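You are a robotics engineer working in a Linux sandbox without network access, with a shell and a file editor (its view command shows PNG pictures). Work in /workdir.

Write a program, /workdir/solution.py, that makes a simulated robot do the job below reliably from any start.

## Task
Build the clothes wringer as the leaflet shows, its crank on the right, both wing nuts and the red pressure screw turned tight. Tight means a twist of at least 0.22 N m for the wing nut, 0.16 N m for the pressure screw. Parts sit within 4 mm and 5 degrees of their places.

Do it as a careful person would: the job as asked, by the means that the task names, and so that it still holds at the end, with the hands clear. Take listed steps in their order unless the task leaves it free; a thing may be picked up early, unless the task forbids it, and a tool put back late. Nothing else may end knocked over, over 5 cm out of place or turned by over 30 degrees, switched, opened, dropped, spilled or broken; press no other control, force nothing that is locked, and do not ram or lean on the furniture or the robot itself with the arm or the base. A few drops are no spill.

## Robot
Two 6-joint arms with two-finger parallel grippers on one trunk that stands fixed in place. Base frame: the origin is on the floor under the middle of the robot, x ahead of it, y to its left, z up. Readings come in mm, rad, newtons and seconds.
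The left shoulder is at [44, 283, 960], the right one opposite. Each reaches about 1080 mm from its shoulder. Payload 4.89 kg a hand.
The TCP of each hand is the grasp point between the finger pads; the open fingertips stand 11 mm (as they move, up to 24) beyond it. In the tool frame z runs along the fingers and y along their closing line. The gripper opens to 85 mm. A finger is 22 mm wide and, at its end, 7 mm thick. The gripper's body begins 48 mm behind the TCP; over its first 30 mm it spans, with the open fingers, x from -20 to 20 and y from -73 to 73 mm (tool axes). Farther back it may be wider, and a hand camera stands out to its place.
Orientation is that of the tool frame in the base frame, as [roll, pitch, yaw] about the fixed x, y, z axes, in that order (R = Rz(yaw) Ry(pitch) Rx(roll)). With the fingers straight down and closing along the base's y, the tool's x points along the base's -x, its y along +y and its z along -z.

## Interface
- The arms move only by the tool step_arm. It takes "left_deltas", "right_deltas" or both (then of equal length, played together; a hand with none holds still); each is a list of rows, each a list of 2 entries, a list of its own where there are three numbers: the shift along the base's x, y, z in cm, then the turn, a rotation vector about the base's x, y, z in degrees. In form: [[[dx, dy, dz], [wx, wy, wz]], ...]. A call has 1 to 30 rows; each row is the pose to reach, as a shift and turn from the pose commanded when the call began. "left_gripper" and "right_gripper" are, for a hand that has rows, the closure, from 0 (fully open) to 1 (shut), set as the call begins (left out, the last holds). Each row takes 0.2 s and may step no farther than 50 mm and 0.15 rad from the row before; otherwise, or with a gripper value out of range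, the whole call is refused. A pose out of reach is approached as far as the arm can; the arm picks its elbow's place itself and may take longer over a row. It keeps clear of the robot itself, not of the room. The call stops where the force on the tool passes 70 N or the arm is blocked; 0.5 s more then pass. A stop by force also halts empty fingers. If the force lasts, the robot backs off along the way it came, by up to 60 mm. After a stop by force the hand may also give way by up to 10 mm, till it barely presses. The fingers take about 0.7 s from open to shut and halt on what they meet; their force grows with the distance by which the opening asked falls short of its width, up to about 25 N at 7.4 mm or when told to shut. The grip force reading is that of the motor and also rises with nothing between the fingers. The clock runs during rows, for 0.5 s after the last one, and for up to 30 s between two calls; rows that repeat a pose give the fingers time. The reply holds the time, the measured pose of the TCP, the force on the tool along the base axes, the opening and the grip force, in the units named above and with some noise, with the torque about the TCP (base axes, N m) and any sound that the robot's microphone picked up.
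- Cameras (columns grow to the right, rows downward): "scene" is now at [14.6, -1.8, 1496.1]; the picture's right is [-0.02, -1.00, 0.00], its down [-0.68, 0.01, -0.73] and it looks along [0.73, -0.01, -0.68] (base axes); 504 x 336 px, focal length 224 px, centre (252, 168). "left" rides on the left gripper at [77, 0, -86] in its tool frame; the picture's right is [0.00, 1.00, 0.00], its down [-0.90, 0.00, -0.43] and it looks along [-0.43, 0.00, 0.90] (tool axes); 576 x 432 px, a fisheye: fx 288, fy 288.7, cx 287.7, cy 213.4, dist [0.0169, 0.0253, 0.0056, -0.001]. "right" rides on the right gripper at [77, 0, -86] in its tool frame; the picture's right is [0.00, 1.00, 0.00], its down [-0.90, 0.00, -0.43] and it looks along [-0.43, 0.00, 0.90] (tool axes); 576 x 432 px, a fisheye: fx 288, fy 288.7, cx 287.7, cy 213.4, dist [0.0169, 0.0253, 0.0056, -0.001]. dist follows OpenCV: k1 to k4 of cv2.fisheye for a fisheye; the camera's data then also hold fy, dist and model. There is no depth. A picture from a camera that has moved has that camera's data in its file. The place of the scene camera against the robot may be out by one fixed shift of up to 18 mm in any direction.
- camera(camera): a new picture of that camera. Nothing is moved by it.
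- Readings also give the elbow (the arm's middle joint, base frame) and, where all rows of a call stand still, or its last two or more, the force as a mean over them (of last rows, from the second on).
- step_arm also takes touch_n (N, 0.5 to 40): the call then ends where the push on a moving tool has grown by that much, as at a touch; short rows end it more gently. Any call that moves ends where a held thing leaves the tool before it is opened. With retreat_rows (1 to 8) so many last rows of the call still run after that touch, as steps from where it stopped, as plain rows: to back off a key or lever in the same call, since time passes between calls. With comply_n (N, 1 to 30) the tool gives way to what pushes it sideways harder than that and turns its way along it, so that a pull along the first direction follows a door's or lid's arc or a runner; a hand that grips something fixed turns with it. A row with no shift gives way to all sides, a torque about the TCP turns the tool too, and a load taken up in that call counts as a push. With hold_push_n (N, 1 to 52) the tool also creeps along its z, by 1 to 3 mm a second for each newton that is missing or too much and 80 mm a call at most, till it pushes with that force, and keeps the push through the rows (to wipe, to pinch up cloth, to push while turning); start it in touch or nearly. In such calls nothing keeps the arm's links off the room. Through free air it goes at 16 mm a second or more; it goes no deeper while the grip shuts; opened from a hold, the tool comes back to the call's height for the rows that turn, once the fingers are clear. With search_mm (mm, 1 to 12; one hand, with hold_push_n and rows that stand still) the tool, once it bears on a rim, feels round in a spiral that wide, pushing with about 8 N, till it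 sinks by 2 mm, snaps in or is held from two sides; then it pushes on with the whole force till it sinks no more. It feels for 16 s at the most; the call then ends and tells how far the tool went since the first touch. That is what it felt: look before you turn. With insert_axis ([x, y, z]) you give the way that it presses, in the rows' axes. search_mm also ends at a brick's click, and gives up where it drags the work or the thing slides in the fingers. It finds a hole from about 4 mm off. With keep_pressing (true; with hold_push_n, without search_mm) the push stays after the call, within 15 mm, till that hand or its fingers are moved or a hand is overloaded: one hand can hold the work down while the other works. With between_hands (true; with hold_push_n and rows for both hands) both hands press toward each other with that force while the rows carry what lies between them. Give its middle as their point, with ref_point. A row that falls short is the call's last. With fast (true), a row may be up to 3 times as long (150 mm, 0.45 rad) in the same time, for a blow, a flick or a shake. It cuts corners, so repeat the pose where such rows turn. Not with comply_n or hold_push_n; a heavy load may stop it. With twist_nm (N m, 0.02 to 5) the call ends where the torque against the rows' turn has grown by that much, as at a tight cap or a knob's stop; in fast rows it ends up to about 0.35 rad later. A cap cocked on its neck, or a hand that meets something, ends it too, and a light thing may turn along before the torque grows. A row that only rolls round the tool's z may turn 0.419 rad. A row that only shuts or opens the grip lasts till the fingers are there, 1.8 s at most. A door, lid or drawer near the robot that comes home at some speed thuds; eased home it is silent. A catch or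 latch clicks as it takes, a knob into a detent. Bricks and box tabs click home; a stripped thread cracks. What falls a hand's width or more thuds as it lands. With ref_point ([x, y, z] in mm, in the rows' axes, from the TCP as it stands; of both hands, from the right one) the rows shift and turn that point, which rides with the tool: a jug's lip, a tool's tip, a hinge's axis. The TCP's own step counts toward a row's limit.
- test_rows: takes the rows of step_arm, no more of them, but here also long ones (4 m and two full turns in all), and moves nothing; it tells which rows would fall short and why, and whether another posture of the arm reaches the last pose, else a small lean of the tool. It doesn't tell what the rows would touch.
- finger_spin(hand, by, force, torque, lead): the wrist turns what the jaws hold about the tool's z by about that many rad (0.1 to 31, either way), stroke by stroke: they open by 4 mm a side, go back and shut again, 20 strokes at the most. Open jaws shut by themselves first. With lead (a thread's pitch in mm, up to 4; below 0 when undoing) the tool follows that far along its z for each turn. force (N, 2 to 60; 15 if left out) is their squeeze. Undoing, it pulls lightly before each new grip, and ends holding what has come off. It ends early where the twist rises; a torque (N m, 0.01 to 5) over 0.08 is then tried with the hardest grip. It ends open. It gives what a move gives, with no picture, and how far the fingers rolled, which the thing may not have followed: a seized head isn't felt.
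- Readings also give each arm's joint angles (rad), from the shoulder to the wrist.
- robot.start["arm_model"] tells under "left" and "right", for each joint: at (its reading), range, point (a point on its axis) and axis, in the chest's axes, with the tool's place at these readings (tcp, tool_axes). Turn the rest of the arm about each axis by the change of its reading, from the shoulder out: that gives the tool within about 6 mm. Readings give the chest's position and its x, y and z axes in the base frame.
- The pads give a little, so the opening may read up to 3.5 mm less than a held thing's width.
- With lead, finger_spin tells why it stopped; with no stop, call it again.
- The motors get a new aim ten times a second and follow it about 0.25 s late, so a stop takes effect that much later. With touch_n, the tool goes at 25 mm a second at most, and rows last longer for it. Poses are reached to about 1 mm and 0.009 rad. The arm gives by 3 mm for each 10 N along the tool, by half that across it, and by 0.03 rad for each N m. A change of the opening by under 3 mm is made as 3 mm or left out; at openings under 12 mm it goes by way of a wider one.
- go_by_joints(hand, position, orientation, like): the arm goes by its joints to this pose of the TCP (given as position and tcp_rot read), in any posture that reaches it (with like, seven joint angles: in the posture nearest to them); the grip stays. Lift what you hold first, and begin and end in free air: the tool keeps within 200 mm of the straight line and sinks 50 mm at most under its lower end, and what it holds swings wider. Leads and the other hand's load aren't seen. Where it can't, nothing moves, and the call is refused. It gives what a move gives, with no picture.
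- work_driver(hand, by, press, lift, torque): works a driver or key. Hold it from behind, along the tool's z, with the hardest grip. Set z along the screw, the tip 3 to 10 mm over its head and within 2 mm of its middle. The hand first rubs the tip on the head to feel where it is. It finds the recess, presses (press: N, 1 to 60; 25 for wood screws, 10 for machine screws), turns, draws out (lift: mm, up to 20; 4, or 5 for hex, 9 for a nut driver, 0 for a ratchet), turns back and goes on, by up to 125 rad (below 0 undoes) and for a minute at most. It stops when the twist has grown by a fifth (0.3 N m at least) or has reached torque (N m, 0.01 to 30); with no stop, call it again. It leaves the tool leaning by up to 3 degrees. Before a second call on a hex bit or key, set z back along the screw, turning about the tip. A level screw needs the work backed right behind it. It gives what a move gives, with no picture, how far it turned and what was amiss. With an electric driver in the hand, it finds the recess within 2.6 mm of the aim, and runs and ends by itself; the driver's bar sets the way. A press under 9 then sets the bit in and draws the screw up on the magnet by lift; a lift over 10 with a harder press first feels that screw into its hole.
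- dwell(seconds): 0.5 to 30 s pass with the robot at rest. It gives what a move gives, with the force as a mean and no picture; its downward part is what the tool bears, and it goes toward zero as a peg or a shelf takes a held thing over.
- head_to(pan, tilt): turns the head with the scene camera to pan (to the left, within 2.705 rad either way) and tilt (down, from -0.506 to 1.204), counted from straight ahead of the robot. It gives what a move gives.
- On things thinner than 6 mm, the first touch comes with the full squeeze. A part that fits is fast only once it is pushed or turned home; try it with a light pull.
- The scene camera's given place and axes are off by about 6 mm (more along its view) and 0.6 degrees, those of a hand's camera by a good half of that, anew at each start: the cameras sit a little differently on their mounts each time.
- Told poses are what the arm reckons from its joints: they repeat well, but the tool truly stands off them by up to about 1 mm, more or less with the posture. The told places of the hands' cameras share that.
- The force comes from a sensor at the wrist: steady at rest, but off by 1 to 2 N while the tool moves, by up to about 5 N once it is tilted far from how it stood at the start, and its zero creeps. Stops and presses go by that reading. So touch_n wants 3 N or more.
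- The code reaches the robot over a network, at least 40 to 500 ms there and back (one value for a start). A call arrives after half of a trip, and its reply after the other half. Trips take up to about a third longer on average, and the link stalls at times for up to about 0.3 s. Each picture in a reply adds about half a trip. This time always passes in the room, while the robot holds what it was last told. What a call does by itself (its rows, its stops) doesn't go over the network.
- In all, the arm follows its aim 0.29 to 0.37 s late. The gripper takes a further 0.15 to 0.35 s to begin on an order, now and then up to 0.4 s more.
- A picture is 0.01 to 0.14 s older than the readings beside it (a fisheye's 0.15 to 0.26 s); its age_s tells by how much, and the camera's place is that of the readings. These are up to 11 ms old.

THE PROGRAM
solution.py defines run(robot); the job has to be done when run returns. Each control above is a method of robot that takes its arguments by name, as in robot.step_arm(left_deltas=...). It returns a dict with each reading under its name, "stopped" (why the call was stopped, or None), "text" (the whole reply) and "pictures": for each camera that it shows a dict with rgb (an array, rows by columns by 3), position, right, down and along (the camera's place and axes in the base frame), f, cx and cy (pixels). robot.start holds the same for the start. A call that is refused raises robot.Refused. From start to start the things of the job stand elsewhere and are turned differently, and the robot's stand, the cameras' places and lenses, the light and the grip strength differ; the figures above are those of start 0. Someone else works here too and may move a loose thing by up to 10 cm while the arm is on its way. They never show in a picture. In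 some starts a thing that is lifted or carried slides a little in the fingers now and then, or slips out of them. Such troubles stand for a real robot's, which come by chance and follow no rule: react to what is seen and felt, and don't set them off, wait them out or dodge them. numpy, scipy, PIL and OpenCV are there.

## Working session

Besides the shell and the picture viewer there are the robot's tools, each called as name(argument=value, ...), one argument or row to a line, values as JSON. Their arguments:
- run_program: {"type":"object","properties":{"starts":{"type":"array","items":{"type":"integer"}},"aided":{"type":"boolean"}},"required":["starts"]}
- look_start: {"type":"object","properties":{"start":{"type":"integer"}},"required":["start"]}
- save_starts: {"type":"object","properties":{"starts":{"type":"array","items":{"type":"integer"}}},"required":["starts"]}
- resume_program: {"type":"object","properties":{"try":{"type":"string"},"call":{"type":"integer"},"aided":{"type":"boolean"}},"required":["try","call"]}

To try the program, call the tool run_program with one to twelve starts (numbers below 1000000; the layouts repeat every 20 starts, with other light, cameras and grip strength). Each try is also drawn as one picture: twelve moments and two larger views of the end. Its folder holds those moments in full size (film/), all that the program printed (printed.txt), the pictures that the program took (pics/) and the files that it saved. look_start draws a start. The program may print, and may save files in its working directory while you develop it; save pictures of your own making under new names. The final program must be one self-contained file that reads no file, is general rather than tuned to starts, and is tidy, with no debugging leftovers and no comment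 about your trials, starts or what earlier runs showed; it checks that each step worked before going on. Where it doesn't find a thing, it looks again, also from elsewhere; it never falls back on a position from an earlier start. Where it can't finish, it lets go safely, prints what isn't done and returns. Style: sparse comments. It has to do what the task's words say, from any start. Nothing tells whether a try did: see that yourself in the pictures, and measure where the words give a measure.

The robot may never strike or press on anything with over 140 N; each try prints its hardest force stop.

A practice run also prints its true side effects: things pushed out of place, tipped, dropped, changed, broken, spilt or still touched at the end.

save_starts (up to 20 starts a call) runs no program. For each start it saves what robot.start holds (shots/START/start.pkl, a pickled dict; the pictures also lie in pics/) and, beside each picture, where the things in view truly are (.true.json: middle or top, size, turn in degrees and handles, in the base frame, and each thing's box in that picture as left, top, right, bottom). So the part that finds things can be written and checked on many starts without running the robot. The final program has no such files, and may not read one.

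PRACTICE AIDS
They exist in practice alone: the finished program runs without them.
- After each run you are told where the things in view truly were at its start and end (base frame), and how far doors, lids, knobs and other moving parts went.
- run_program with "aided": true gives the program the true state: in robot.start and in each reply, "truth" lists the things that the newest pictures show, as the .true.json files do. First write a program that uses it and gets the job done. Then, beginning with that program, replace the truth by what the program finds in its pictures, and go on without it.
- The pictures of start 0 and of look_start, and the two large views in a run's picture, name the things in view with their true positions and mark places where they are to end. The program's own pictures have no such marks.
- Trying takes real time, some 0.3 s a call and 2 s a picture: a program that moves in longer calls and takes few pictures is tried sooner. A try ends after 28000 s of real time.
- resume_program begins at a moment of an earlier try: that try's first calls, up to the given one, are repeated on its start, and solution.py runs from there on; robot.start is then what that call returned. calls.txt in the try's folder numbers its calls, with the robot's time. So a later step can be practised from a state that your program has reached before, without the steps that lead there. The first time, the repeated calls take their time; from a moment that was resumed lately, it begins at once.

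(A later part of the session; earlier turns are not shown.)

run_program(
  starts=[60,61,62,64,65,66,67,68,70,71,76,79],
  aided=true,
)

```text
start 60: the program ran to its end; ended at 3144 s after 1560 calls; force stops 0; side effects: none; picture: runs/026_start60/film.png
truly, at the start (base frame, mm): wringer frame middle [827.0, -9.0, 855.0], turned -90.0 degrees; drip pan middle [759.0, 398.0, 753.0], turned 0.0 degrees; wooden bearing middle [870.0, 250.0, 760.0], turned -57.0 degrees; brass bearing middle [614.0, -161.0, 763.0], turned -123.0 degrees; wooden bearing middle [723.0, 9.0, 760.0], turned 97.0 degrees; brass bearing middle [588.0, 15.0, 758.0], turned -113.0 degrees; crank roller middle [771.0, -241.0, 771.0], turned 0.0 degrees; plain roller middle [689.0, 299.0, 768.0], turned 172.0 degrees; leaf spring middle [737.0, -284.0, 761.0], turned 0.0 degrees; top bar middle [683.0, 188.0, 766.0], turned -7.0 degrees; feed board middle [801.0, -359.0, 766.0], turned -4.0 degrees; wing nut middle [658.0, 53.0, 755.0], turned -17.0 degrees; wing nut middle [640.0, -62.0, 755.0], turned 125.0 degrees; pressure screw middle [691.0, -148.0, 758.0], turned -145.0 degrees; red mailer left inner wall middle [740.0, -508.0, 741.0], turned to 0.0 degrees (shut 90.0, open 0.0); red mailer left front ear middle [655.0, -591.0, 741.0], turned to -0.0 degrees (shut 90.0, open 0.0)
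truly, at the end (base frame, mm): wringer frame middle [827.0, -9.0, 855.0], turned -90.0 degrees; drip pan middle [827.0, -8.0, 778.0], turned 90.0 degrees; wooden bearing middle [828.0, -119.0, 830.0], turned -90.0 degrees; brass bearing middle [827.0, -120.0, 882.0], turned -90.0 degrees; wooden bearing middle [829.0, 101.0, 830.0], turned 90.0 degrees; brass bearing middle [828.0, 101.0, 882.0], turned -90.0 degrees; crank roller middle [823.0, -39.0, 809.0], turned -90.0 degrees; plain roller middle [827.0, -9.0, 873.0], turned -90.0 degrees; leaf spring middle [828.0, -9.0, 908.0], turned 90.0 degrees; top bar middle [828.0, -9.0, 939.0], turned 90.0 degrees; feed board middle [782.0, -8.0, 855.0], turned -90.0 degrees; wing nut middle [814.0, 101.0, 959.0], turned 4.0 degrees; wing nut middle [842.0, -119.0, 959.0], turned 63.0 degrees; pressure screw middle [828.0, -9.0, 948.0], turned 74.0 degrees; red mailer left front ear middle [655.0, -591.0, 741.0], turned to -0.0 degrees (shut 90.0, open 0.0); red mailer left inner wall middle [740.0, -508.0, 741.0], turned to 0.0 degrees (shut 90.0, open 0.0)
truly, parts that move: red mailer left inner wall turns from 90 (shut) to 0 (open) degrees: 0 at the start, 0 to 0 on the way, 0 at the end; red mailer left front ear turns from 90 (shut) to 0 (open) degrees: -0 at the start, -0 to -0 on the way, -0 at the end; red mailer left outer wall turns from 90 (shut) to 0 (open) degrees: -0 at the start, -0 to -0 on the way, -0 at the end; red mailer left wall top turns from 90 (shut) to 0 (open) degrees: 0 at the start, 0 to 0 on the way, 0 at the end; red mailer left back ear turns from 90 (shut) to 0 (open) degrees: 0 at the start, 0 to 0 on the way, 0 at the end
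END drip(0 1 778)/0/0 wood(1 -110 830)/0/0 bras(0 -111 882)/0/0 wood(2 110 830)/0/0 bras(1 110 882)/0/0 cran(-4 -30 809)/0/10 plai(0 0 873)/0/34 leaf(1 0 908)/0/0 top (1 0 939)/0/0 feed(-45 1 855)/0/0 wing(-13 110 959)/-86/0 wing(15 -110 959)/-27/0 pres(1 0 948)/-16/0
reached step 13 time 3144.3 setbacks 0

start 61: the program ran to its end; ended at 3858 s after 1853 calls; force stops 0; side effects: none; picture: runs/026_start61/film.png
truly, at the start (base frame, mm): wringer frame middle [932.0, 14.0, 855.0], turned -89.0 degrees; drip pan middle [756.0, 376.0, 756.0], turned -175.0 degrees; wooden bearing middle [810.0, 151.0, 760.0], turned 9.0 degrees; brass bearing middle [806.0, -94.0, 763.0], turned 85.0 degrees; wooden bearing middle [832.0, 27.0, 760.0], turned 168.0 degrees; brass bearing middle [679.0, -25.0, 753.0], turned -165.0 degrees; crank roller middle [879.0, -219.0, 771.0], turned 1.0 degrees; plain roller middle [844.0, 287.0, 771.0], turned 1.0 degrees; leaf spring middle [845.0, -262.0, 761.0], turned 1.0 degrees; top bar middle [839.0, 208.0, 766.0], turned 1.0 degrees; feed board middle [846.0, -337.0, 766.0], turned 1.0 degrees; wing nut middle [722.0, 92.0, 755.0], turned 112.0 degrees; wing nut middle [783.0, -37.0, 755.0], turned 84.0 degrees; pressure screw middle [728.0, -140.0, 758.0], turned 18.0 degrees; wringer parts board middle [872.0, 13.0, 764.0], turned -89.0 degrees
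truly, at the end (base frame, mm): wringer frame middle [932.0, 12.0, 855.0], turned -90.0 degrees; drip pan middle [932.0, 12.0, 778.0], turned -90.0 degrees; wooden bearing middle [933.0, -97.0, 830.0], turned -90.0 degrees; brass bearing middle [933.0, 123.0, 882.0], turned 90.0 degrees; wooden bearing middle [932.0, 123.0, 830.0], turned 90.0 degrees; brass bearing middle [934.0, -98.0, 882.0], turned -90.0 degrees; crank roller middle [927.0, -16.0, 810.0], turned -90.0 degrees; plain roller middle [934.0, 13.0, 873.0], turned -90.0 degrees; leaf spring middle [934.0, 13.0, 908.0], turned 90.0 degrees; top bar middle [934.0, 12.0, 939.0], turned -90.0 degrees; feed board middle [887.0, 12.0, 855.0], turned -90.0 degrees; wing nut middle [918.0, 122.0, 959.0], turned 24.0 degrees; wing nut middle [948.0, -97.0, 959.0], turned 82.0 degrees; pressure screw middle [934.0, 12.0, 948.0], turned 121.0 degrees; red mailer left front ear middle [755.0, -541.0, 741.0], turned to -0.0 degrees (shut 90.0, open 0.0)
truly, parts that move: red mailer left front ear turns from 90 (shut) to 0 (open) degrees: -0 at the start, -0 to -0 on the way, -0 at the end; red mailer left inner wall turns from 90 (shut) to 0 (open) degrees: 0 at the start, 0 to 0 on the way, 0 at the end; red mailer left wall top turns from 90 (shut) to 0 (open) degrees: 0 at the start, 0 to 0 on the way, 0 at the end; red mailer left outer wall turns from 90 (shut) to 0 (open) degrees: -0 at the start, -0 to -0 on the way, -0 at the end
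END drip(0 0 778)/0/0 wood(1 -109 830)/0/0 bras(1 111 882)/0/0 wood(0 111 830)/0/0 bras(2 -110 882)/0/0 cran(-5 -28 810)/0/12 plai(2 1 873)/0/33 leaf(2 1 908)/0/0 top (2 0 939)/0/0 feed(-45 0 855)/0/0 wing(-14 110 959)/-66/0 wing(16 -109 959)/-8/0 pres(2 0 948)/31/0
reached step 13 time 3857.7 setbacks 1

start 62: the program ran to its end; ended at 2745 s after 1259 calls; force stops 0; side effects: none; picture: runs/026_start62/film.png
truly, at the start (base frame, mm): wringer frame middle [785.0, 92.0, 855.0], turned -91.0 degrees; drip pan middle [706.0, 445.0, 756.0], turned -1.0 degrees; wooden bearing middle [547.0, 230.0, 755.0], turned -145.0 degrees; brass bearing middle [686.0, 138.0, 763.0], turned 167.0 degrees; wooden bearing middle [603.0, 174.0, 760.0], turned -96.0 degrees; brass bearing middle [611.0, 57.0, 763.0], turned -173.0 degrees; crank roller middle [726.0, -139.0, 771.0], turned -1.0 degrees; plain roller middle [705.0, 367.0, 771.0], turned -1.0 degrees; leaf spring middle [691.0, -182.0, 761.0], turned -1.0 degrees; top bar middle [699.0, 288.0, 766.0], turned -1.0 degrees; feed board middle [672.0, -300.0, 761.0], turned 13.0 degrees; wing nut middle [623.0, 117.0, 755.0], turned 66.0 degrees; wing nut middle [545.0, 64.0, 747.0], turned 35.0 degrees; pressure screw middle [669.0, 36.0, 758.0], turned 63.0 degrees; red mailer left inner wall middle [690.0, -408.0, 741.0], turned to 0.0 degrees (shut 90.0, open 0.0); red mailer left wall top middle [690.0, -443.0, 741.0], turned to 0.0 degrees (shut 90.0, open 0.0)
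truly, at the end (base frame, mm): wringer frame middle [786.0, 92.0, 855.0], turned -91.0 degrees; drip pan middle [787.0, 92.0, 778.0], turned 89.0 degrees; wooden bearing middle [785.0, -18.0, 830.0], turned -91.0 degrees; brass bearing middle [788.0, 202.0, 882.0], turned -91.0 degrees; wooden bearing middle [789.0, 201.0, 830.0], turned -91.0 degrees; brass bearing middle [784.0, -18.0, 882.0], turned 89.0 degrees; crank roller middle [781.0, 62.0, 809.0], turned -91.0 degrees; plain roller middle [786.0, 91.0, 873.0], turned 89.0 degrees; leaf spring middle [786.0, 92.0, 908.0], turned 89.0 degrees; top bar middle [787.0, 91.0, 939.0], turned 89.0 degrees; feed board middle [739.0, 93.0, 855.0], turned -91.0 degrees; wing nut middle [774.0, 202.0, 959.0], turned 50.0 degrees; wing nut middle [799.0, -19.0, 959.0], turned 78.0 degrees; pressure screw middle [787.0, 91.0, 948.0], turned 74.0 degrees; red mailer left front ear middle [605.0, -491.0, 741.0], turned to -0.0 degrees (shut 90.0, open 0.0); red mailer left wall top middle [690.0, -443.0, 741.0], turned to 0.0 degrees (shut 90.0, open 0.0)
truly, parts that move: red mailer left inner wall turns from 90 (shut) to 0 (open) degrees: 0 at the start, 0 to 0 on the way, 0 at the end; red mailer left wall top turns from 90 (shut) to 0 (open) degrees: 0 at the start, 0 to 0 on the way, 0 at the end; red mailer left front ear turns from 90 (shut) to 0 (open) degrees: -0 at the start, -0 to -0 on the way, -0 at the end; red mailer left outer wall turns from 90 (shut) to 0 (open) degrees: -0 at the start, -0 to -0 on the way, -0 at the end; red mailer front wall turns from 90 (shut) to 0 (open) degrees: 0 at the start, 0 to 0 on the way, 0 at the end
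END drip(1 0 778)/0/0 wood(1 -110 830)/0/0 bras(0 110 882)/0/1 wood(1 109 830)/0/0 bras(-0 -110 882)/0/1 cran(-4 -30 809)/0/11 plai(0 -1 873)/0/12 leaf(0 0 908)/0/1 top (1 -1 939)/0/0 feed(-47 0 855)/0/0 wing(-14 110 959)/-39/0 wing(15 -111 959)/-11/0 pres(1 -1 948)/-15/0
reached step 13 time 2745.2 setbacks 0

start 64: the program ran to its end; ended at 3806 s after 1600 calls; force stops 0; side effects: none; picture: runs/026_start64/film.png
truly, at the start (base frame, mm): wringer frame middle [947.0, -58.0, 855.0], turned -90.0 degrees; drip pan middle [861.0, 294.0, 756.0], turned 0.0 degrees; wooden bearing middle [789.0, 40.0, 760.0], turned -159.0 degrees; brass bearing middle [815.0, -213.0, 763.0], turned 0.0 degrees; wooden bearing middle [786.0, -119.0, 760.0], turned 52.0 degrees; brass bearing middle [838.0, -100.0, 763.0], turned 75.0 degrees; crank roller middle [892.0, -289.0, 771.0], turned 0.0 degrees; plain roller middle [861.0, 216.0, 771.0], turned 0.0 degrees; leaf spring middle [858.0, -333.0, 761.0], turned 0.0 degrees; top bar middle [887.0, 139.0, 766.0], turned 174.0 degrees; feed board middle [926.0, -440.0, 764.0], turned 168.0 degrees; wing nut middle [714.0, -12.0, 748.0], turned 164.0 degrees; wing nut middle [711.0, -80.0, 748.0], turned -24.0 degrees; pressure screw middle [695.0, -166.0, 749.0], turned 60.0 degrees
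truly, at the end (base frame, mm): wringer frame middle [946.0, -58.0, 855.0], turned -90.0 degrees; drip pan middle [946.0, -58.0, 778.0], turned -90.0 degrees; wooden bearing middle [947.0, 52.0, 830.0], turned -90.0 degrees; brass bearing middle [948.0, -169.0, 882.0], turned -90.0 degrees; wooden bearing middle [947.0, -168.0, 830.0], turned 90.0 degrees; brass bearing middle [948.0, 51.0, 882.0], turned 90.0 degrees; crank roller middle [942.0, -88.0, 810.0], turned -90.0 degrees; plain roller middle [948.0, -57.0, 873.0], turned -90.0 degrees; leaf spring middle [948.0, -58.0, 908.0], turned 90.0 degrees; top bar middle [948.0, -58.0, 939.0], turned 90.0 degrees; feed board middle [901.0, -58.0, 855.0], turned -90.0 degrees; wing nut middle [933.0, 52.0, 959.0], turned 40.0 degrees; wing nut middle [962.0, -168.0, 959.0], turned 89.0 degrees; pressure screw middle [948.0, -58.0, 948.0], turned 76.0 degrees
truly, parts that move: red mailer left inner wall turns from 90 (shut) to 0 (open) degrees: 0 at the start, 0 to 0 on the way, 0 at the end; red mailer left wall top turns from 90 (shut) to 0 (open) degrees: 0 at the start, 0 to 0 on the way, 0 at the end; red mailer left outer wall turns from 90 (shut) to 0 (open) degrees: -0 at the start, -0 to -0 on the way, -0 at the end
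END drip(0 0 778)/0/0 wood(1 110 830)/0/0 bras(2 -111 882)/0/0 wood(1 -110 830)/0/0 bras(2 109 882)/0/0 cran(-4 -30 810)/0/12 plai(2 1 873)/0/56 leaf(2 0 908)/0/0 top (2 0 939)/0/0 feed(-45 0 855)/0/0 wing(-13 110 959)/-50/0 wing(16 -110 959)/-1/0 pres(2 0 948)/-14/0
reached step 13 time 3805.3 setbacks 0

start 65: the program ran to its end; ended at 2953 s after 1617 calls; force stops 0; side effects: none; picture: runs/026_start65/film.png
truly, at the start (base frame, mm): wringer frame middle [985.0, -140.0, 855.0], turned -91.0 degrees; drip pan middle [890.0, 215.0, 756.0], turned -5.0 degrees; wooden bearing middle [847.0, -52.0, 760.0], turned 106.0 degrees; brass bearing middle [765.0, -40.0, 763.0], turned 65.0 degrees; wooden bearing middle [848.0, -240.0, 760.0], turned -161.0 degrees; brass bearing middle [776.0, -293.0, 763.0], turned 0.0 degrees; crank roller middle [923.0, -370.0, 771.0], turned -1.0 degrees; plain roller middle [907.0, 136.0, 771.0], turned -1.0 degrees; leaf spring middle [888.0, -412.0, 761.0], turned -1.0 degrees; top bar middle [847.0, 77.0, 766.0], turned 1.0 degrees; feed board middle [891.0, -509.0, 766.0], turned 172.0 degrees; wing nut middle [857.0, -133.0, 755.0], turned -1.0 degrees; wing nut middle [804.0, -175.0, 759.0], turned -1.0 degrees; pressure screw middle [749.0, -213.0, 753.0], turned -1.0 degrees
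truly, at the end (base frame, mm): wringer frame middle [985.0, -141.0, 855.0], turned -92.0 degrees; drip pan middle [985.0, -139.0, 778.0], turned -92.0 degrees; wooden bearing middle [989.0, -30.0, 830.0], turned 88.0 degrees; brass bearing middle [988.0, -31.0, 882.0], turned 88.0 degrees; wooden bearing middle [983.0, -251.0, 830.0], turned 88.0 degrees; brass bearing middle [982.0, -250.0, 882.0], turned 88.0 degrees; crank roller middle [980.0, -169.0, 809.0], turned -92.0 degrees; plain roller middle [985.0, -141.0, 873.0], turned -92.0 degrees; leaf spring middle [985.0, -140.0, 908.0], turned 88.0 degrees; top bar middle [987.0, -140.0, 939.0], turned 88.0 degrees; feed board middle [939.0, -139.0, 855.0], turned -92.0 degrees; wing nut middle [974.0, -30.0, 959.0], turned 38.0 degrees; wing nut middle [997.0, -251.0, 959.0], turned -84.0 degrees; pressure screw middle [987.0, -140.0, 948.0], turned 74.0 degrees
truly, parts that move: red mailer left inner wall turns from 90 (shut) to 0 (open) degrees: 0 at the start, 0 to 0 on the way, 0 at the end; red mailer left wall top turns from 90 (shut) to 0 (open) degrees: 0 at the start, 0 to 0 on the way, 0 at the end; red mailer left outer wall turns from 90 (shut) to 0 (open) degrees: -0 at the start, -0 to -0 on the way, -0 at the end
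END drip(-0 2 778)/0/0 wood(0 111 830)/0/0 bras(-1 110 882)/0/0 bras(1 -109 882)/0/0 cran(-4 -28 809)/0/10 plai(0 0 873)/0/80 leaf(-0 1 908)/0/0 top (2 1 939)/0/0 feed(-46 0 855)/0/0 wing(-15 111 959)/-50/0 wing(16 -110 959)/8/0 pres(2 1 948)/-14/0
reached step 13 time 2952.8 setbacks 1

start 66: the program ran to its end; ended at 3052 s after 1304 calls; force stops 0; side effects: none; picture: runs/026_start66/film.png
truly, at the start (base frame, mm): wringer frame middle [841.0, -11.0, 855.0], turned -89.0 degrees; drip pan middle [753.0, 373.0, 756.0], turned -20.0 degrees; wooden bearing middle [664.0, 75.0, 760.0], turned -133.0 degrees; brass bearing middle [629.0, -121.0, 763.0], turned -52.0 degrees; wooden bearing middle [700.0, 20.0, 760.0], turned 10.0 degrees; brass bearing middle [592.0, 79.0, 754.0], turned -120.0 degrees; crank roller middle [788.0, -243.0, 771.0], turned 1.0 degrees; plain roller middle [753.0, 262.0, 771.0], turned 1.0 degrees; leaf spring middle [754.0, -287.0, 761.0], turned 1.0 degrees; top bar middle [749.0, 183.0, 766.0], turned 1.0 degrees; feed board middle [755.0, -362.0, 766.0], turned 1.0 degrees; wing nut middle [610.0, 4.0, 748.0], turned 132.0 degrees; wing nut middle [734.0, -66.0, 755.0], turned -105.0 degrees; pressure screw middle [670.0, -165.0, 758.0], turned -20.0 degrees; wringer parts board middle [781.0, -11.0, 764.0], turned -89.0 degrees
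truly, at the end (base frame, mm): wringer frame middle [841.0, -11.0, 855.0], turned -89.0 degrees; drip pan middle [841.0, -11.0, 778.0], turned 91.0 degrees; brass bearing middle [843.0, -121.0, 882.0], turned -89.0 degrees; wooden bearing middle [842.0, 99.0, 830.0], turned -89.0 degrees; brass bearing middle [841.0, 99.0, 882.0], turned -89.0 degrees; crank roller middle [838.0, -40.0, 809.0], turned -90.0 degrees; plain roller middle [841.0, -11.0, 873.0], turned -89.0 degrees; leaf spring middle [841.0, -11.0, 908.0], turned -89.0 degrees; top bar middle [842.0, -10.0, 939.0], turned 91.0 degrees; feed board middle [795.0, -11.0, 855.0], turned -89.0 degrees; wing nut middle [827.0, 99.0, 959.0], turned 87.0 degrees; pressure screw middle [842.0, -10.0, 948.0], turned 106.0 degrees; red mailer left front ear middle [655.0, -591.0, 741.0], turned to -0.0 degrees (shut 90.0, open 0.0); red mailer left inner wall middle [740.0, -508.0, 741.0], turned to 0.0 degrees (shut 90.0, open 0.0); red mailer left wall top middle [740.0, -543.0, 741.0], turned to 0.0 degrees (shut 90.0, open 0.0); red mailer left outer wall middle [740.0, -579.0, 741.0], turned to -0.0 degrees (shut 90.0, open 0.0)
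truly, parts that move: red mailer left front ear turns from 90 (shut) to 0 (open) degrees: -0 at the start, -0 to -0 on the way, -0 at the end; red mailer left inner wall turns from 90 (shut) to 0 (open) degrees: 0 at the start, 0 to 0 on the way, 0 at the end; red mailer left wall top turns from 90 (shut) to 0 (open) degrees: 0 at the start, 0 to 0 on the way, 0 at the end; red mailer left outer wall turns from 90 (shut) to 0 (open) degrees: -0 at the start, -0 to -0 on the way, -0 at the end
END drip(0 0 778)/0/0 bras(0 -110 882)/0/0 wood(3 110 830)/0/0 bras(2 110 882)/0/0 cran(-4 -29 809)/-1/10 plai(0 0 873)/0/35 leaf(0 0 908)/0/0 top (1 1 939)/0/0 feed(-46 1 855)/0/0 wing(15 -110 959)/-10/0 wing(-12 110 959)/-4/0 pres(1 1 948)/15/0
reached step 13 time 3051.9 setbacks 0

start 67: the program ran to its end; ended at 3730 s after 1790 calls; force stops 0; side effects: none; picture: runs/026_start67/film.png
truly, at the start (base frame, mm): wringer frame middle [931.0, 113.0, 855.0], turned -91.0 degrees; drip pan middle [833.0, 491.0, 756.0], turned 169.0 degrees; wooden bearing middle [707.0, -35.0, 760.0], turned -128.0 degrees; brass bearing middle [753.0, -33.0, 763.0], turned 92.0 degrees; wooden bearing middle [719.0, 203.0, 760.0], turned 152.0 degrees; brass bearing middle [785.0, 185.0, 763.0], turned -132.0 degrees; crank roller middle [872.0, -118.0, 771.0], turned -1.0 degrees; plain roller middle [850.0, 388.0, 771.0], turned -1.0 degrees; leaf spring middle [837.0, -161.0, 761.0], turned -1.0 degrees; top bar middle [844.0, 309.0, 766.0], turned -1.0 degrees; feed board middle [836.0, -236.0, 766.0], turned -1.0 degrees; wing nut middle [801.0, 133.0, 755.0], turned -75.0 degrees; wing nut middle [700.0, 86.0, 750.0], turned -103.0 degrees; pressure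 screw middle [752.0, 53.0, 758.0], turned 86.0 degrees
truly, at the end (base frame, mm): wringer frame middle [930.0, 112.0, 855.0], turned -92.0 degrees; drip pan middle [931.0, 112.0, 778.0], turned -92.0 degrees; brass bearing middle [935.0, 222.0, 882.0], turned -92.0 degrees; crank roller middle [925.0, 84.0, 810.0], turned -92.0 degrees; plain roller middle [932.0, 112.0, 873.0], turned 88.0 degrees; leaf spring middle [932.0, 112.0, 908.0], turned -92.0 degrees; top bar middle [931.0, 112.0, 939.0], turned -91.0 degrees; feed board middle [885.0, 113.0, 855.0], turned -92.0 degrees; wing nut middle [920.0, 223.0, 959.0], turned 16.0 degrees; wing nut middle [943.0, 2.0, 959.0], turned -123.0 degrees; pressure screw middle [931.0, 112.0, 948.0], turned 103.0 degrees; red mailer left front ear middle [755.0, -491.0, 741.0], turned to -0.0 degrees (shut 90.0, open 0.0)
truly, parts that move: red mailer left inner wall turns from 90 (shut) to 0 (open) degrees: 0 at the start, 0 to 0 on the way, 0 at the end; red mailer left front ear turns from 90 (shut) to 0 (open) degrees: -0 at the start, -0 to -0 on the way, -0 at the end; red mailer left wall top turns from 90 (shut) to 0 (open) degrees: 0 at the start, 0 to 0 on the way, 0 at the end; red mailer left outer wall turns from 90 (shut) to 0 (open) degrees: -0 at the start, -0 to -0 on the way, -0 at the end; red mailer left back ear turns from 90 (shut) to 0 (open) degrees: 0 at the start, 0 to 0 on the way, 0 at the end
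END drip(1 0 778)/0/0 wood(2 -110 830)/0/0 bras(3 -109 882)/0/0 bras(1 110 882)/0/0 cran(-4 -28 810)/0/12 plai(2 0 873)/0/11 leaf(2 0 908)/0/0 top (1 0 939)/1/0 feed(-45 -1 855)/0/0 wing(-14 111 959)/-72/0 wing(17 -109 959)/-31/0 pres(1 0 948)/15/0
reached step 13 time 3730.2 setbacks 4

start 68: the program ran to its end; ended at 3543 s after 1530 calls; force stops 0; side effects: none; picture: runs/026_start68/film.png
truly, at the start (base frame, mm): wringer frame middle [948.0, 54.0, 855.0], turned -90.0 degrees; drip pan middle [927.0, 426.0, 756.0], turned 24.0 degrees; wooden bearing middle [760.0, 173.0, 760.0], turned -44.0 degrees; brass bearing middle [695.0, 18.0, 754.0], turned 74.0 degrees; wooden bearing middle [841.0, 151.0, 760.0], turned -19.0 degrees; brass bearing middle [691.0, 94.0, 754.0], turned -135.0 degrees; crank roller middle [893.0, -177.0, 771.0], turned 0.0 degrees; plain roller middle [863.0, 328.0, 771.0], turned 0.0 degrees; leaf spring middle [858.0, -221.0, 761.0], turned 0.0 degrees; top bar middle [858.0, 249.0, 766.0], turned 0.0 degrees; feed board middle [885.0, -304.0, 766.0], turned -168.0 degrees; wing nut middle [768.0, 74.0, 759.0], turned 0.0 degrees; wing nut middle [820.0, 24.0, 755.0], turned -4.0 degrees; pressure screw middle [737.0, -41.0, 758.0], turned 158.0 degrees; red mailer left inner wall middle [840.0, -458.0, 741.0], turned to 0.0 degrees (shut 90.0, open 0.0)
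truly, at the end (base frame, mm): wringer frame middle [948.0, 54.0, 855.0], turned -90.0 degrees; drip pan middle [949.0, 53.0, 778.0], turned 90.0 degrees; wooden bearing middle [950.0, -56.0, 830.0], turned -90.0 degrees; brass bearing middle [949.0, -56.0, 882.0], turned 90.0 degrees; wooden bearing middle [950.0, 164.0, 830.0], turned -90.0 degrees; brass bearing middle [949.0, 165.0, 882.0], turned -90.0 degrees; crank roller middle [944.0, 25.0, 809.0], turned -90.0 degrees; plain roller middle [949.0, 54.0, 873.0], turned 90.0 degrees; leaf spring middle [948.0, 54.0, 908.0], turned -90.0 degrees; top bar middle [949.0, 54.0, 939.0], turned -90.0 degrees; feed board middle [903.0, 54.0, 855.0], turned -90.0 degrees; wing nut middle [964.0, -56.0, 959.0], turned -93.0 degrees; wing nut middle [935.0, 164.0, 959.0], turned 72.0 degrees; pressure screw middle [949.0, 54.0, 948.0], turned 128.0 degrees; red mailer left front ear middle [755.0, -541.0, 741.0], turned to -0.0 degrees (shut 90.0, open 0.0)
truly, parts that move: red mailer left inner wall turns from 90 (shut) to 0 (open) degrees: 0 at the start, 0 to 0 on the way, 0 at the end; red mailer left front ear turns from 90 (shut) to 0 (open) degrees: -0 at the start, -0 to -0 on the way, -0 at the end; red mailer left wall top turns from 90 (shut) to 0 (open) degrees: 0 at the start, 0 to 0 on the way, 0 at the end; red mailer left outer wall turns from 90 (shut) to 0 (open) degrees: -0 at the start, -0 to -0 on the way, -0 at the end
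END drip(1 -1 778)/0/0 wood(2 -110 830)/0/0 bras(1 -110 882)/0/1 wood(2 110 830)/0/0 bras(1 111 882)/0/1 cran(-4 -29 809)/0/11 plai(1 0 873)/0/34 leaf(0 0 908)/0/1 top (1 0 939)/0/0 feed(-45 0 855)/0/0 wing(16 -110 959)/-3/0 wing(-13 110 959)/-18/0 pres(1 0 948)/38/0
reached step 13 time 3542.5 setbacks 0

start 70: the program ran to its end; ended at 3630 s after 1625 calls; force stops 0; side effects: none; picture: runs/026_start70/film.png
truly, at the start (base frame, mm): wringer frame middle [937.0, 105.0, 855.0], turned -89.0 degrees; drip pan middle [847.0, 456.0, 756.0], turned 1.0 degrees; wooden bearing middle [738.0, 241.0, 760.0], turned 38.0 degrees; brass bearing middle [791.0, 205.0, 763.0], turned 168.0 degrees; wooden bearing middle [782.0, 80.0, 760.0], turned 61.0 degrees; brass bearing middle [784.0, -46.0, 763.0], turned -34.0 degrees; crank roller middle [885.0, -127.0, 771.0], turned 1.0 degrees; plain roller middle [849.0, 378.0, 771.0], turned 1.0 degrees; leaf spring middle [851.0, -171.0, 761.0], turned 1.0 degrees; top bar middle [845.0, 299.0, 766.0], turned 1.0 degrees; feed board middle [821.0, -299.0, 761.0], turned -22.0 degrees; wing nut middle [690.0, 115.0, 747.0], turned 49.0 degrees; wing nut middle [697.0, 20.0, 746.0], turned -128.0 degrees; pressure screw middle [872.0, -53.0, 758.0], turned -177.0 degrees
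truly, at the end (base frame, mm): wringer frame middle [938.0, 105.0, 855.0], turned -89.0 degrees; drip pan middle [938.0, 104.0, 778.0], turned 91.0 degrees; brass bearing middle [938.0, 215.0, 882.0], turned 91.0 degrees; wooden bearing middle [940.0, -5.0, 830.0], turned 91.0 degrees; brass bearing middle [940.0, -5.0, 882.0], turned -89.0 degrees; crank roller middle [933.0, 75.0, 810.0], turned -89.0 degrees; plain roller middle [940.0, 104.0, 873.0], turned 91.0 degrees; leaf spring middle [940.0, 104.0, 908.0], turned -89.0 degrees; top bar middle [939.0, 105.0, 939.0], turned -90.0 degrees; feed board middle [893.0, 104.0, 855.0], turned -89.0 degrees; wing nut middle [923.0, 215.0, 959.0], turned 17.0 degrees; wing nut middle [955.0, -5.0, 959.0], turned 13.0 degrees; pressure screw middle [939.0, 105.0, 948.0], turned 105.0 degrees; red mailer left front ear middle [755.0, -491.0, 741.0], turned to -0.0 degrees (shut 90.0, open 0.0)
truly, parts that move: red mailer left inner wall turns from 90 (shut) to 0 (open) degrees: 0 at the start, 0 to 0 on the way, 0 at the end; red mailer left front ear turns from 90 (shut) to 0 (open) degrees: -0 at the start, -0 to -0 on the way, -0 at the end; red mailer left wall top turns from 90 (shut) to 0 (open) degrees: 0 at the start, 0 to 0 on the way, 0 at the end; red mailer left outer wall turns from 90 (shut) to 0 (open) degrees: -0 at the start, -0 to -0 on the way, -0 at the end
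END drip(-0 -1 778)/0/0 wood(1 110 830)/0/0 bras(2 110 882)/0/0 wood(0 -110 830)/0/0 bras(0 -110 882)/0/0 cran(-6 -30 810)/0/12 plai(2 -1 873)/0/12 leaf(2 -1 908)/0/0 top (1 -0 939)/-1/0 feed(-45 -0 855)/0/0 wing(-13 110 959)/-74/0 wing(15 -110 959)/-78/0 pres(1 -0 948)/14/0
reached step 13 time 3630.2 setbacks 2

start 71: the program ran to its end; ended at 3469 s after 1605 calls; force stops 0; side effects: none; picture: runs/026_start71/film.png
truly, at the start (base frame, mm): wringer frame middle [935.0, 40.0, 855.0], turned -90.0 degrees; drip pan middle [816.0, 403.0, 756.0], turned 173.0 degrees; wooden bearing middle [814.0, -47.0, 760.0], turned -39.0 degrees; brass bearing middle [833.0, 71.0, 763.0], turned 85.0 degrees; wooden bearing middle [717.0, 140.0, 760.0], turned 137.0 degrees; brass bearing middle [693.0, 13.0, 754.0], turned 103.0 degrees; crank roller middle [879.0, -192.0, 771.0], turned 0.0 degrees; plain roller middle [850.0, 314.0, 771.0], turned 0.0 degrees; leaf spring middle [845.0, -235.0, 761.0], turned 0.0 degrees; top bar middle [895.0, 242.0, 766.0], turned -2.0 degrees; feed board middle [861.0, -329.0, 766.0], turned 166.0 degrees; wing nut middle [721.0, 65.0, 755.0], turned 93.0 degrees; wing nut middle [750.0, -34.0, 755.0], turned 166.0 degrees; pressure screw middle [698.0, -111.0, 758.0], turned 84.0 degrees
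truly, at the end (base frame, mm): wringer frame middle [933.0, 40.0, 855.0], turned -90.0 degrees; drip pan middle [933.0, 40.0, 778.0], turned -90.0 degrees; brass bearing middle [934.0, 150.0, 882.0], turned 90.0 degrees; wooden bearing middle [935.0, 150.0, 830.0], turned 90.0 degrees; brass bearing middle [934.0, -70.0, 882.0], turned 90.0 degrees; crank roller middle [930.0, 10.0, 809.0], turned -90.0 degrees; plain roller middle [934.0, 40.0, 873.0], turned -90.0 degrees; leaf spring middle [934.0, 41.0, 908.0], turned 90.0 degrees; top bar middle [934.0, 40.0, 939.0], turned -90.0 degrees; feed board middle [888.0, 40.0, 855.0], turned -90.0 degrees; wing nut middle [920.0, 150.0, 959.0], turned 19.0 degrees; pressure screw middle [934.0, 40.0, 948.0], turned 75.0 degrees; red mailer left front ear middle [755.0, -541.0, 741.0], turned to -0.0 degrees (shut 90.0, open 0.0)
truly, parts that move: red mailer left front ear turns from 90 (shut) to 0 (open) degrees: -0 at the start, -0 to -0 on the way, -0 at the end; red mailer left inner wall turns from 90 (shut) to 0 (open) degrees: 0 at the start, 0 to 0 on the way, 0 at the end; red mailer left wall top turns from 90 (shut) to 0 (open) degrees: 0 at the start, 0 to 0 on the way, 0 at the end
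END drip(0 0 778)/0/0 wood(1 -111 830)/0/0 bras(1 110 882)/0/0 wood(2 110 830)/0/0 bras(1 -110 882)/0/0 cran(-3 -30 809)/0/10 plai(1 0 873)/0/57 leaf(1 1 908)/0/0 top (1 0 939)/0/0 feed(-45 0 855)/0/0 wing(-13 110 959)/-71/0 wing(16 -110 959)/-7/0 pres(1 0 948)/-15/0
reached step 13 time 3468.5 setbacks 1

start 76: the program ran to its end; ended at 3531 s after 1435 calls; force stops 0; side effects: none; picture: runs/026_start76/film.png
truly, at the start (base frame, mm): wringer frame middle [831.0, 11.0, 855.0], turned -90.0 degrees; drip pan middle [782.0, 365.0, 756.0], turned -178.0 degrees; wooden bearing middle [668.0, 43.0, 760.0], turned 146.0 degrees; brass bearing middle [737.0, -56.0, 763.0], turned -1.0 degrees; wooden bearing middle [596.0, -14.0, 757.0], turned -137.0 degrees; brass bearing middle [613.0, 100.0, 763.0], turned 166.0 degrees; crank roller middle [776.0, -220.0, 771.0], turned 0.0 degrees; plain roller middle [746.0, 285.0, 771.0], turned 0.0 degrees; leaf spring middle [741.0, -264.0, 761.0], turned 0.0 degrees; top bar middle [741.0, 206.0, 766.0], turned 0.0 degrees; feed board middle [675.0, -319.0, 766.0], turned 2.0 degrees; wing nut middle [593.0, 41.0, 747.0], turned -155.0 degrees; wing nut middle [702.0, -7.0, 755.0], turned 77.0 degrees; pressure screw middle [592.0, -102.0, 750.0], turned 18.0 degrees; red mailer left inner wall middle [740.0, -458.0, 741.0], turned to 0.0 degrees (shut 90.0, open 0.0); red mailer left wall top middle [740.0, -493.0, 741.0], turned to 0.0 degrees (shut 90.0, open 0.0)
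truly, at the end (base frame, mm): wringer frame middle [831.0, 11.0, 855.0], turned -90.0 degrees; drip pan middle [832.0, 12.0, 778.0], turned -90.0 degrees; brass bearing middle [831.0, -99.0, 882.0], turned 90.0 degrees; wooden bearing middle [832.0, -98.0, 830.0], turned 90.0 degrees; brass bearing middle [832.0, 121.0, 882.0], turned -90.0 degrees; crank roller middle [827.0, -18.0, 809.0], turned -90.0 degrees; plain roller middle [831.0, 11.0, 873.0], turned -90.0 degrees; leaf spring middle [831.0, 11.0, 908.0], turned 90.0 degrees; top bar middle [832.0, 11.0, 939.0], turned -90.0 degrees; feed board middle [786.0, 11.0, 855.0], turned -90.0 degrees; wing nut middle [846.0, -99.0, 959.0], turned 71.0 degrees; wing nut middle [818.0, 121.0, 959.0], turned -10.0 degrees; pressure screw middle [832.0, 11.0, 948.0], turned 104.0 degrees; red mailer left front ear middle [655.0, -541.0, 741.0], turned to -0.0 degrees (shut 90.0, open 0.0); red mailer left inner wall middle [740.0, -458.0, 741.0], turned to 0.0 degrees (shut 90.0, open 0.0); red mailer left wall top middle [740.0, -493.0, 741.0], turned to 0.0 degrees (shut 90.0, open 0.0)
truly, parts that move: red mailer left inner wall turns from 90 (shut) to 0 (open) degrees: 0 at the start, 0 to 0 on the way, 0 at the end; red mailer left wall top turns from 90 (shut) to 0 (open) degrees: 0 at the start, 0 to 0 on the way, 0 at the end; red mailer left front ear turns from 90 (shut) to 0 (open) degrees: -0 at the start, -0 to -0 on the way, -0 at the end
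END drip(1 1 778)/0/0 wood(2 110 830)/0/0 bras(0 -110 882)/0/0 wood(1 -109 830)/0/0 bras(1 110 882)/0/0 cran(-4 -29 809)/0/11 plai(0 0 873)/0/34 leaf(0 0 908)/0/0 top (1 0 939)/0/0 feed(-45 0 855)/0/0 wing(15 -110 959)/-19/0 wing(-13 110 959)/80/0 pres(1 0 948)/14/0
reached step 13 time 3529.9 setbacks 1

start 79: the program ran to its end; ended at 3596 s after 1803 calls; force stops 0; side effects: none; picture: runs/026_start79/film.png
truly, at the start (base frame, mm): wringer frame middle [935.0, -10.0, 855.0], turned -90.0 degrees; drip pan middle [934.0, 384.0, 756.0], turned 17.0 degrees; wooden bearing middle [802.0, 398.0, 751.0], turned 179.0 degrees; wooden bearing middle [827.0, -149.0, 760.0], turned 4.0 degrees; brass bearing middle [694.0, 16.0, 758.0], turned -14.0 degrees; crank roller middle [879.0, -242.0, 771.0], turned 0.0 degrees; plain roller middle [848.0, 277.0, 769.0], turned -172.0 degrees; leaf spring middle [845.0, -285.0, 761.0], turned 0.0 degrees; top bar middle [845.0, 185.0, 766.0], turned 0.0 degrees; feed board middle [930.0, -346.0, 766.0], turned 4.0 degrees; wing nut middle [755.0, 43.0, 755.0], turned -96.0 degrees; wing nut middle [737.0, -65.0, 755.0], turned 38.0 degrees; pressure screw middle [722.0, -144.0, 758.0], turned -139.0 degrees; red mailer left inner wall middle [840.0, -508.0, 741.0], turned to 0.0 degrees (shut 90.0, open 0.0); red mailer left front ear middle [755.0, -591.0, 741.0], turned to -0.0 degrees (shut 90.0, open 0.0)
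truly, at the end (base frame, mm): wringer frame middle [936.0, -10.0, 855.0], turned -90.0 degrees; drip pan middle [937.0, -11.0, 778.0], turned 90.0 degrees; brass bearing middle [937.0, 101.0, 882.0], turned 90.0 degrees; brass bearing middle [937.0, -120.0, 882.0], turned -90.0 degrees; crank roller middle [933.0, -39.0, 809.0], turned -90.0 degrees; plain roller middle [937.0, -10.0, 873.0], turned 90.0 degrees; leaf spring middle [937.0, -10.0, 908.0], turned 90.0 degrees; top bar middle [937.0, -10.0, 939.0], turned -90.0 degrees; feed board middle [891.0, -9.0, 855.0], turned -90.0 degrees; wing nut middle [952.0, -120.0, 959.0], turned 90.0 degrees; pressure screw middle [937.0, -10.0, 948.0], turned 75.0 degrees
truly, parts that move: red mailer left inner wall turns from 90 (shut) to 0 (open) degrees: 0 at the start, 0 to 0 on the way, 0 at the end; red mailer left front ear turns from 90 (shut) to 0 (open) degrees: -0 at the start, -0 to -0 on the way, -0 at the end; red mailer left wall top turns from 90 (shut) to 0 (open) degrees: 0 at the start, 0 to 0 on the way, 0 at the end; red mailer left outer wall turns from 90 (shut) to 0 (open) degrees: -0 at the start, -0 to -0 on the way, -0 at the end
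END drip(1 -1 778)/0/0 wood(2 -109 830)/0/0 bras(1 111 882)/0/0 wood(2 110 830)/0/0 bras(1 -110 882)/0/0 cran(-3 -29 809)/0/11 plai(1 0 873)/0/34 leaf(1 0 908)/0/0 top (1 0 939)/0/0 feed(-45 1 855)/0/0 wing(-13 110 959)/82/0 wing(16 -110 959)/0/0 pres(1 0 948)/-15/0
reached step 13 time 3595.7 setbacks 0
```

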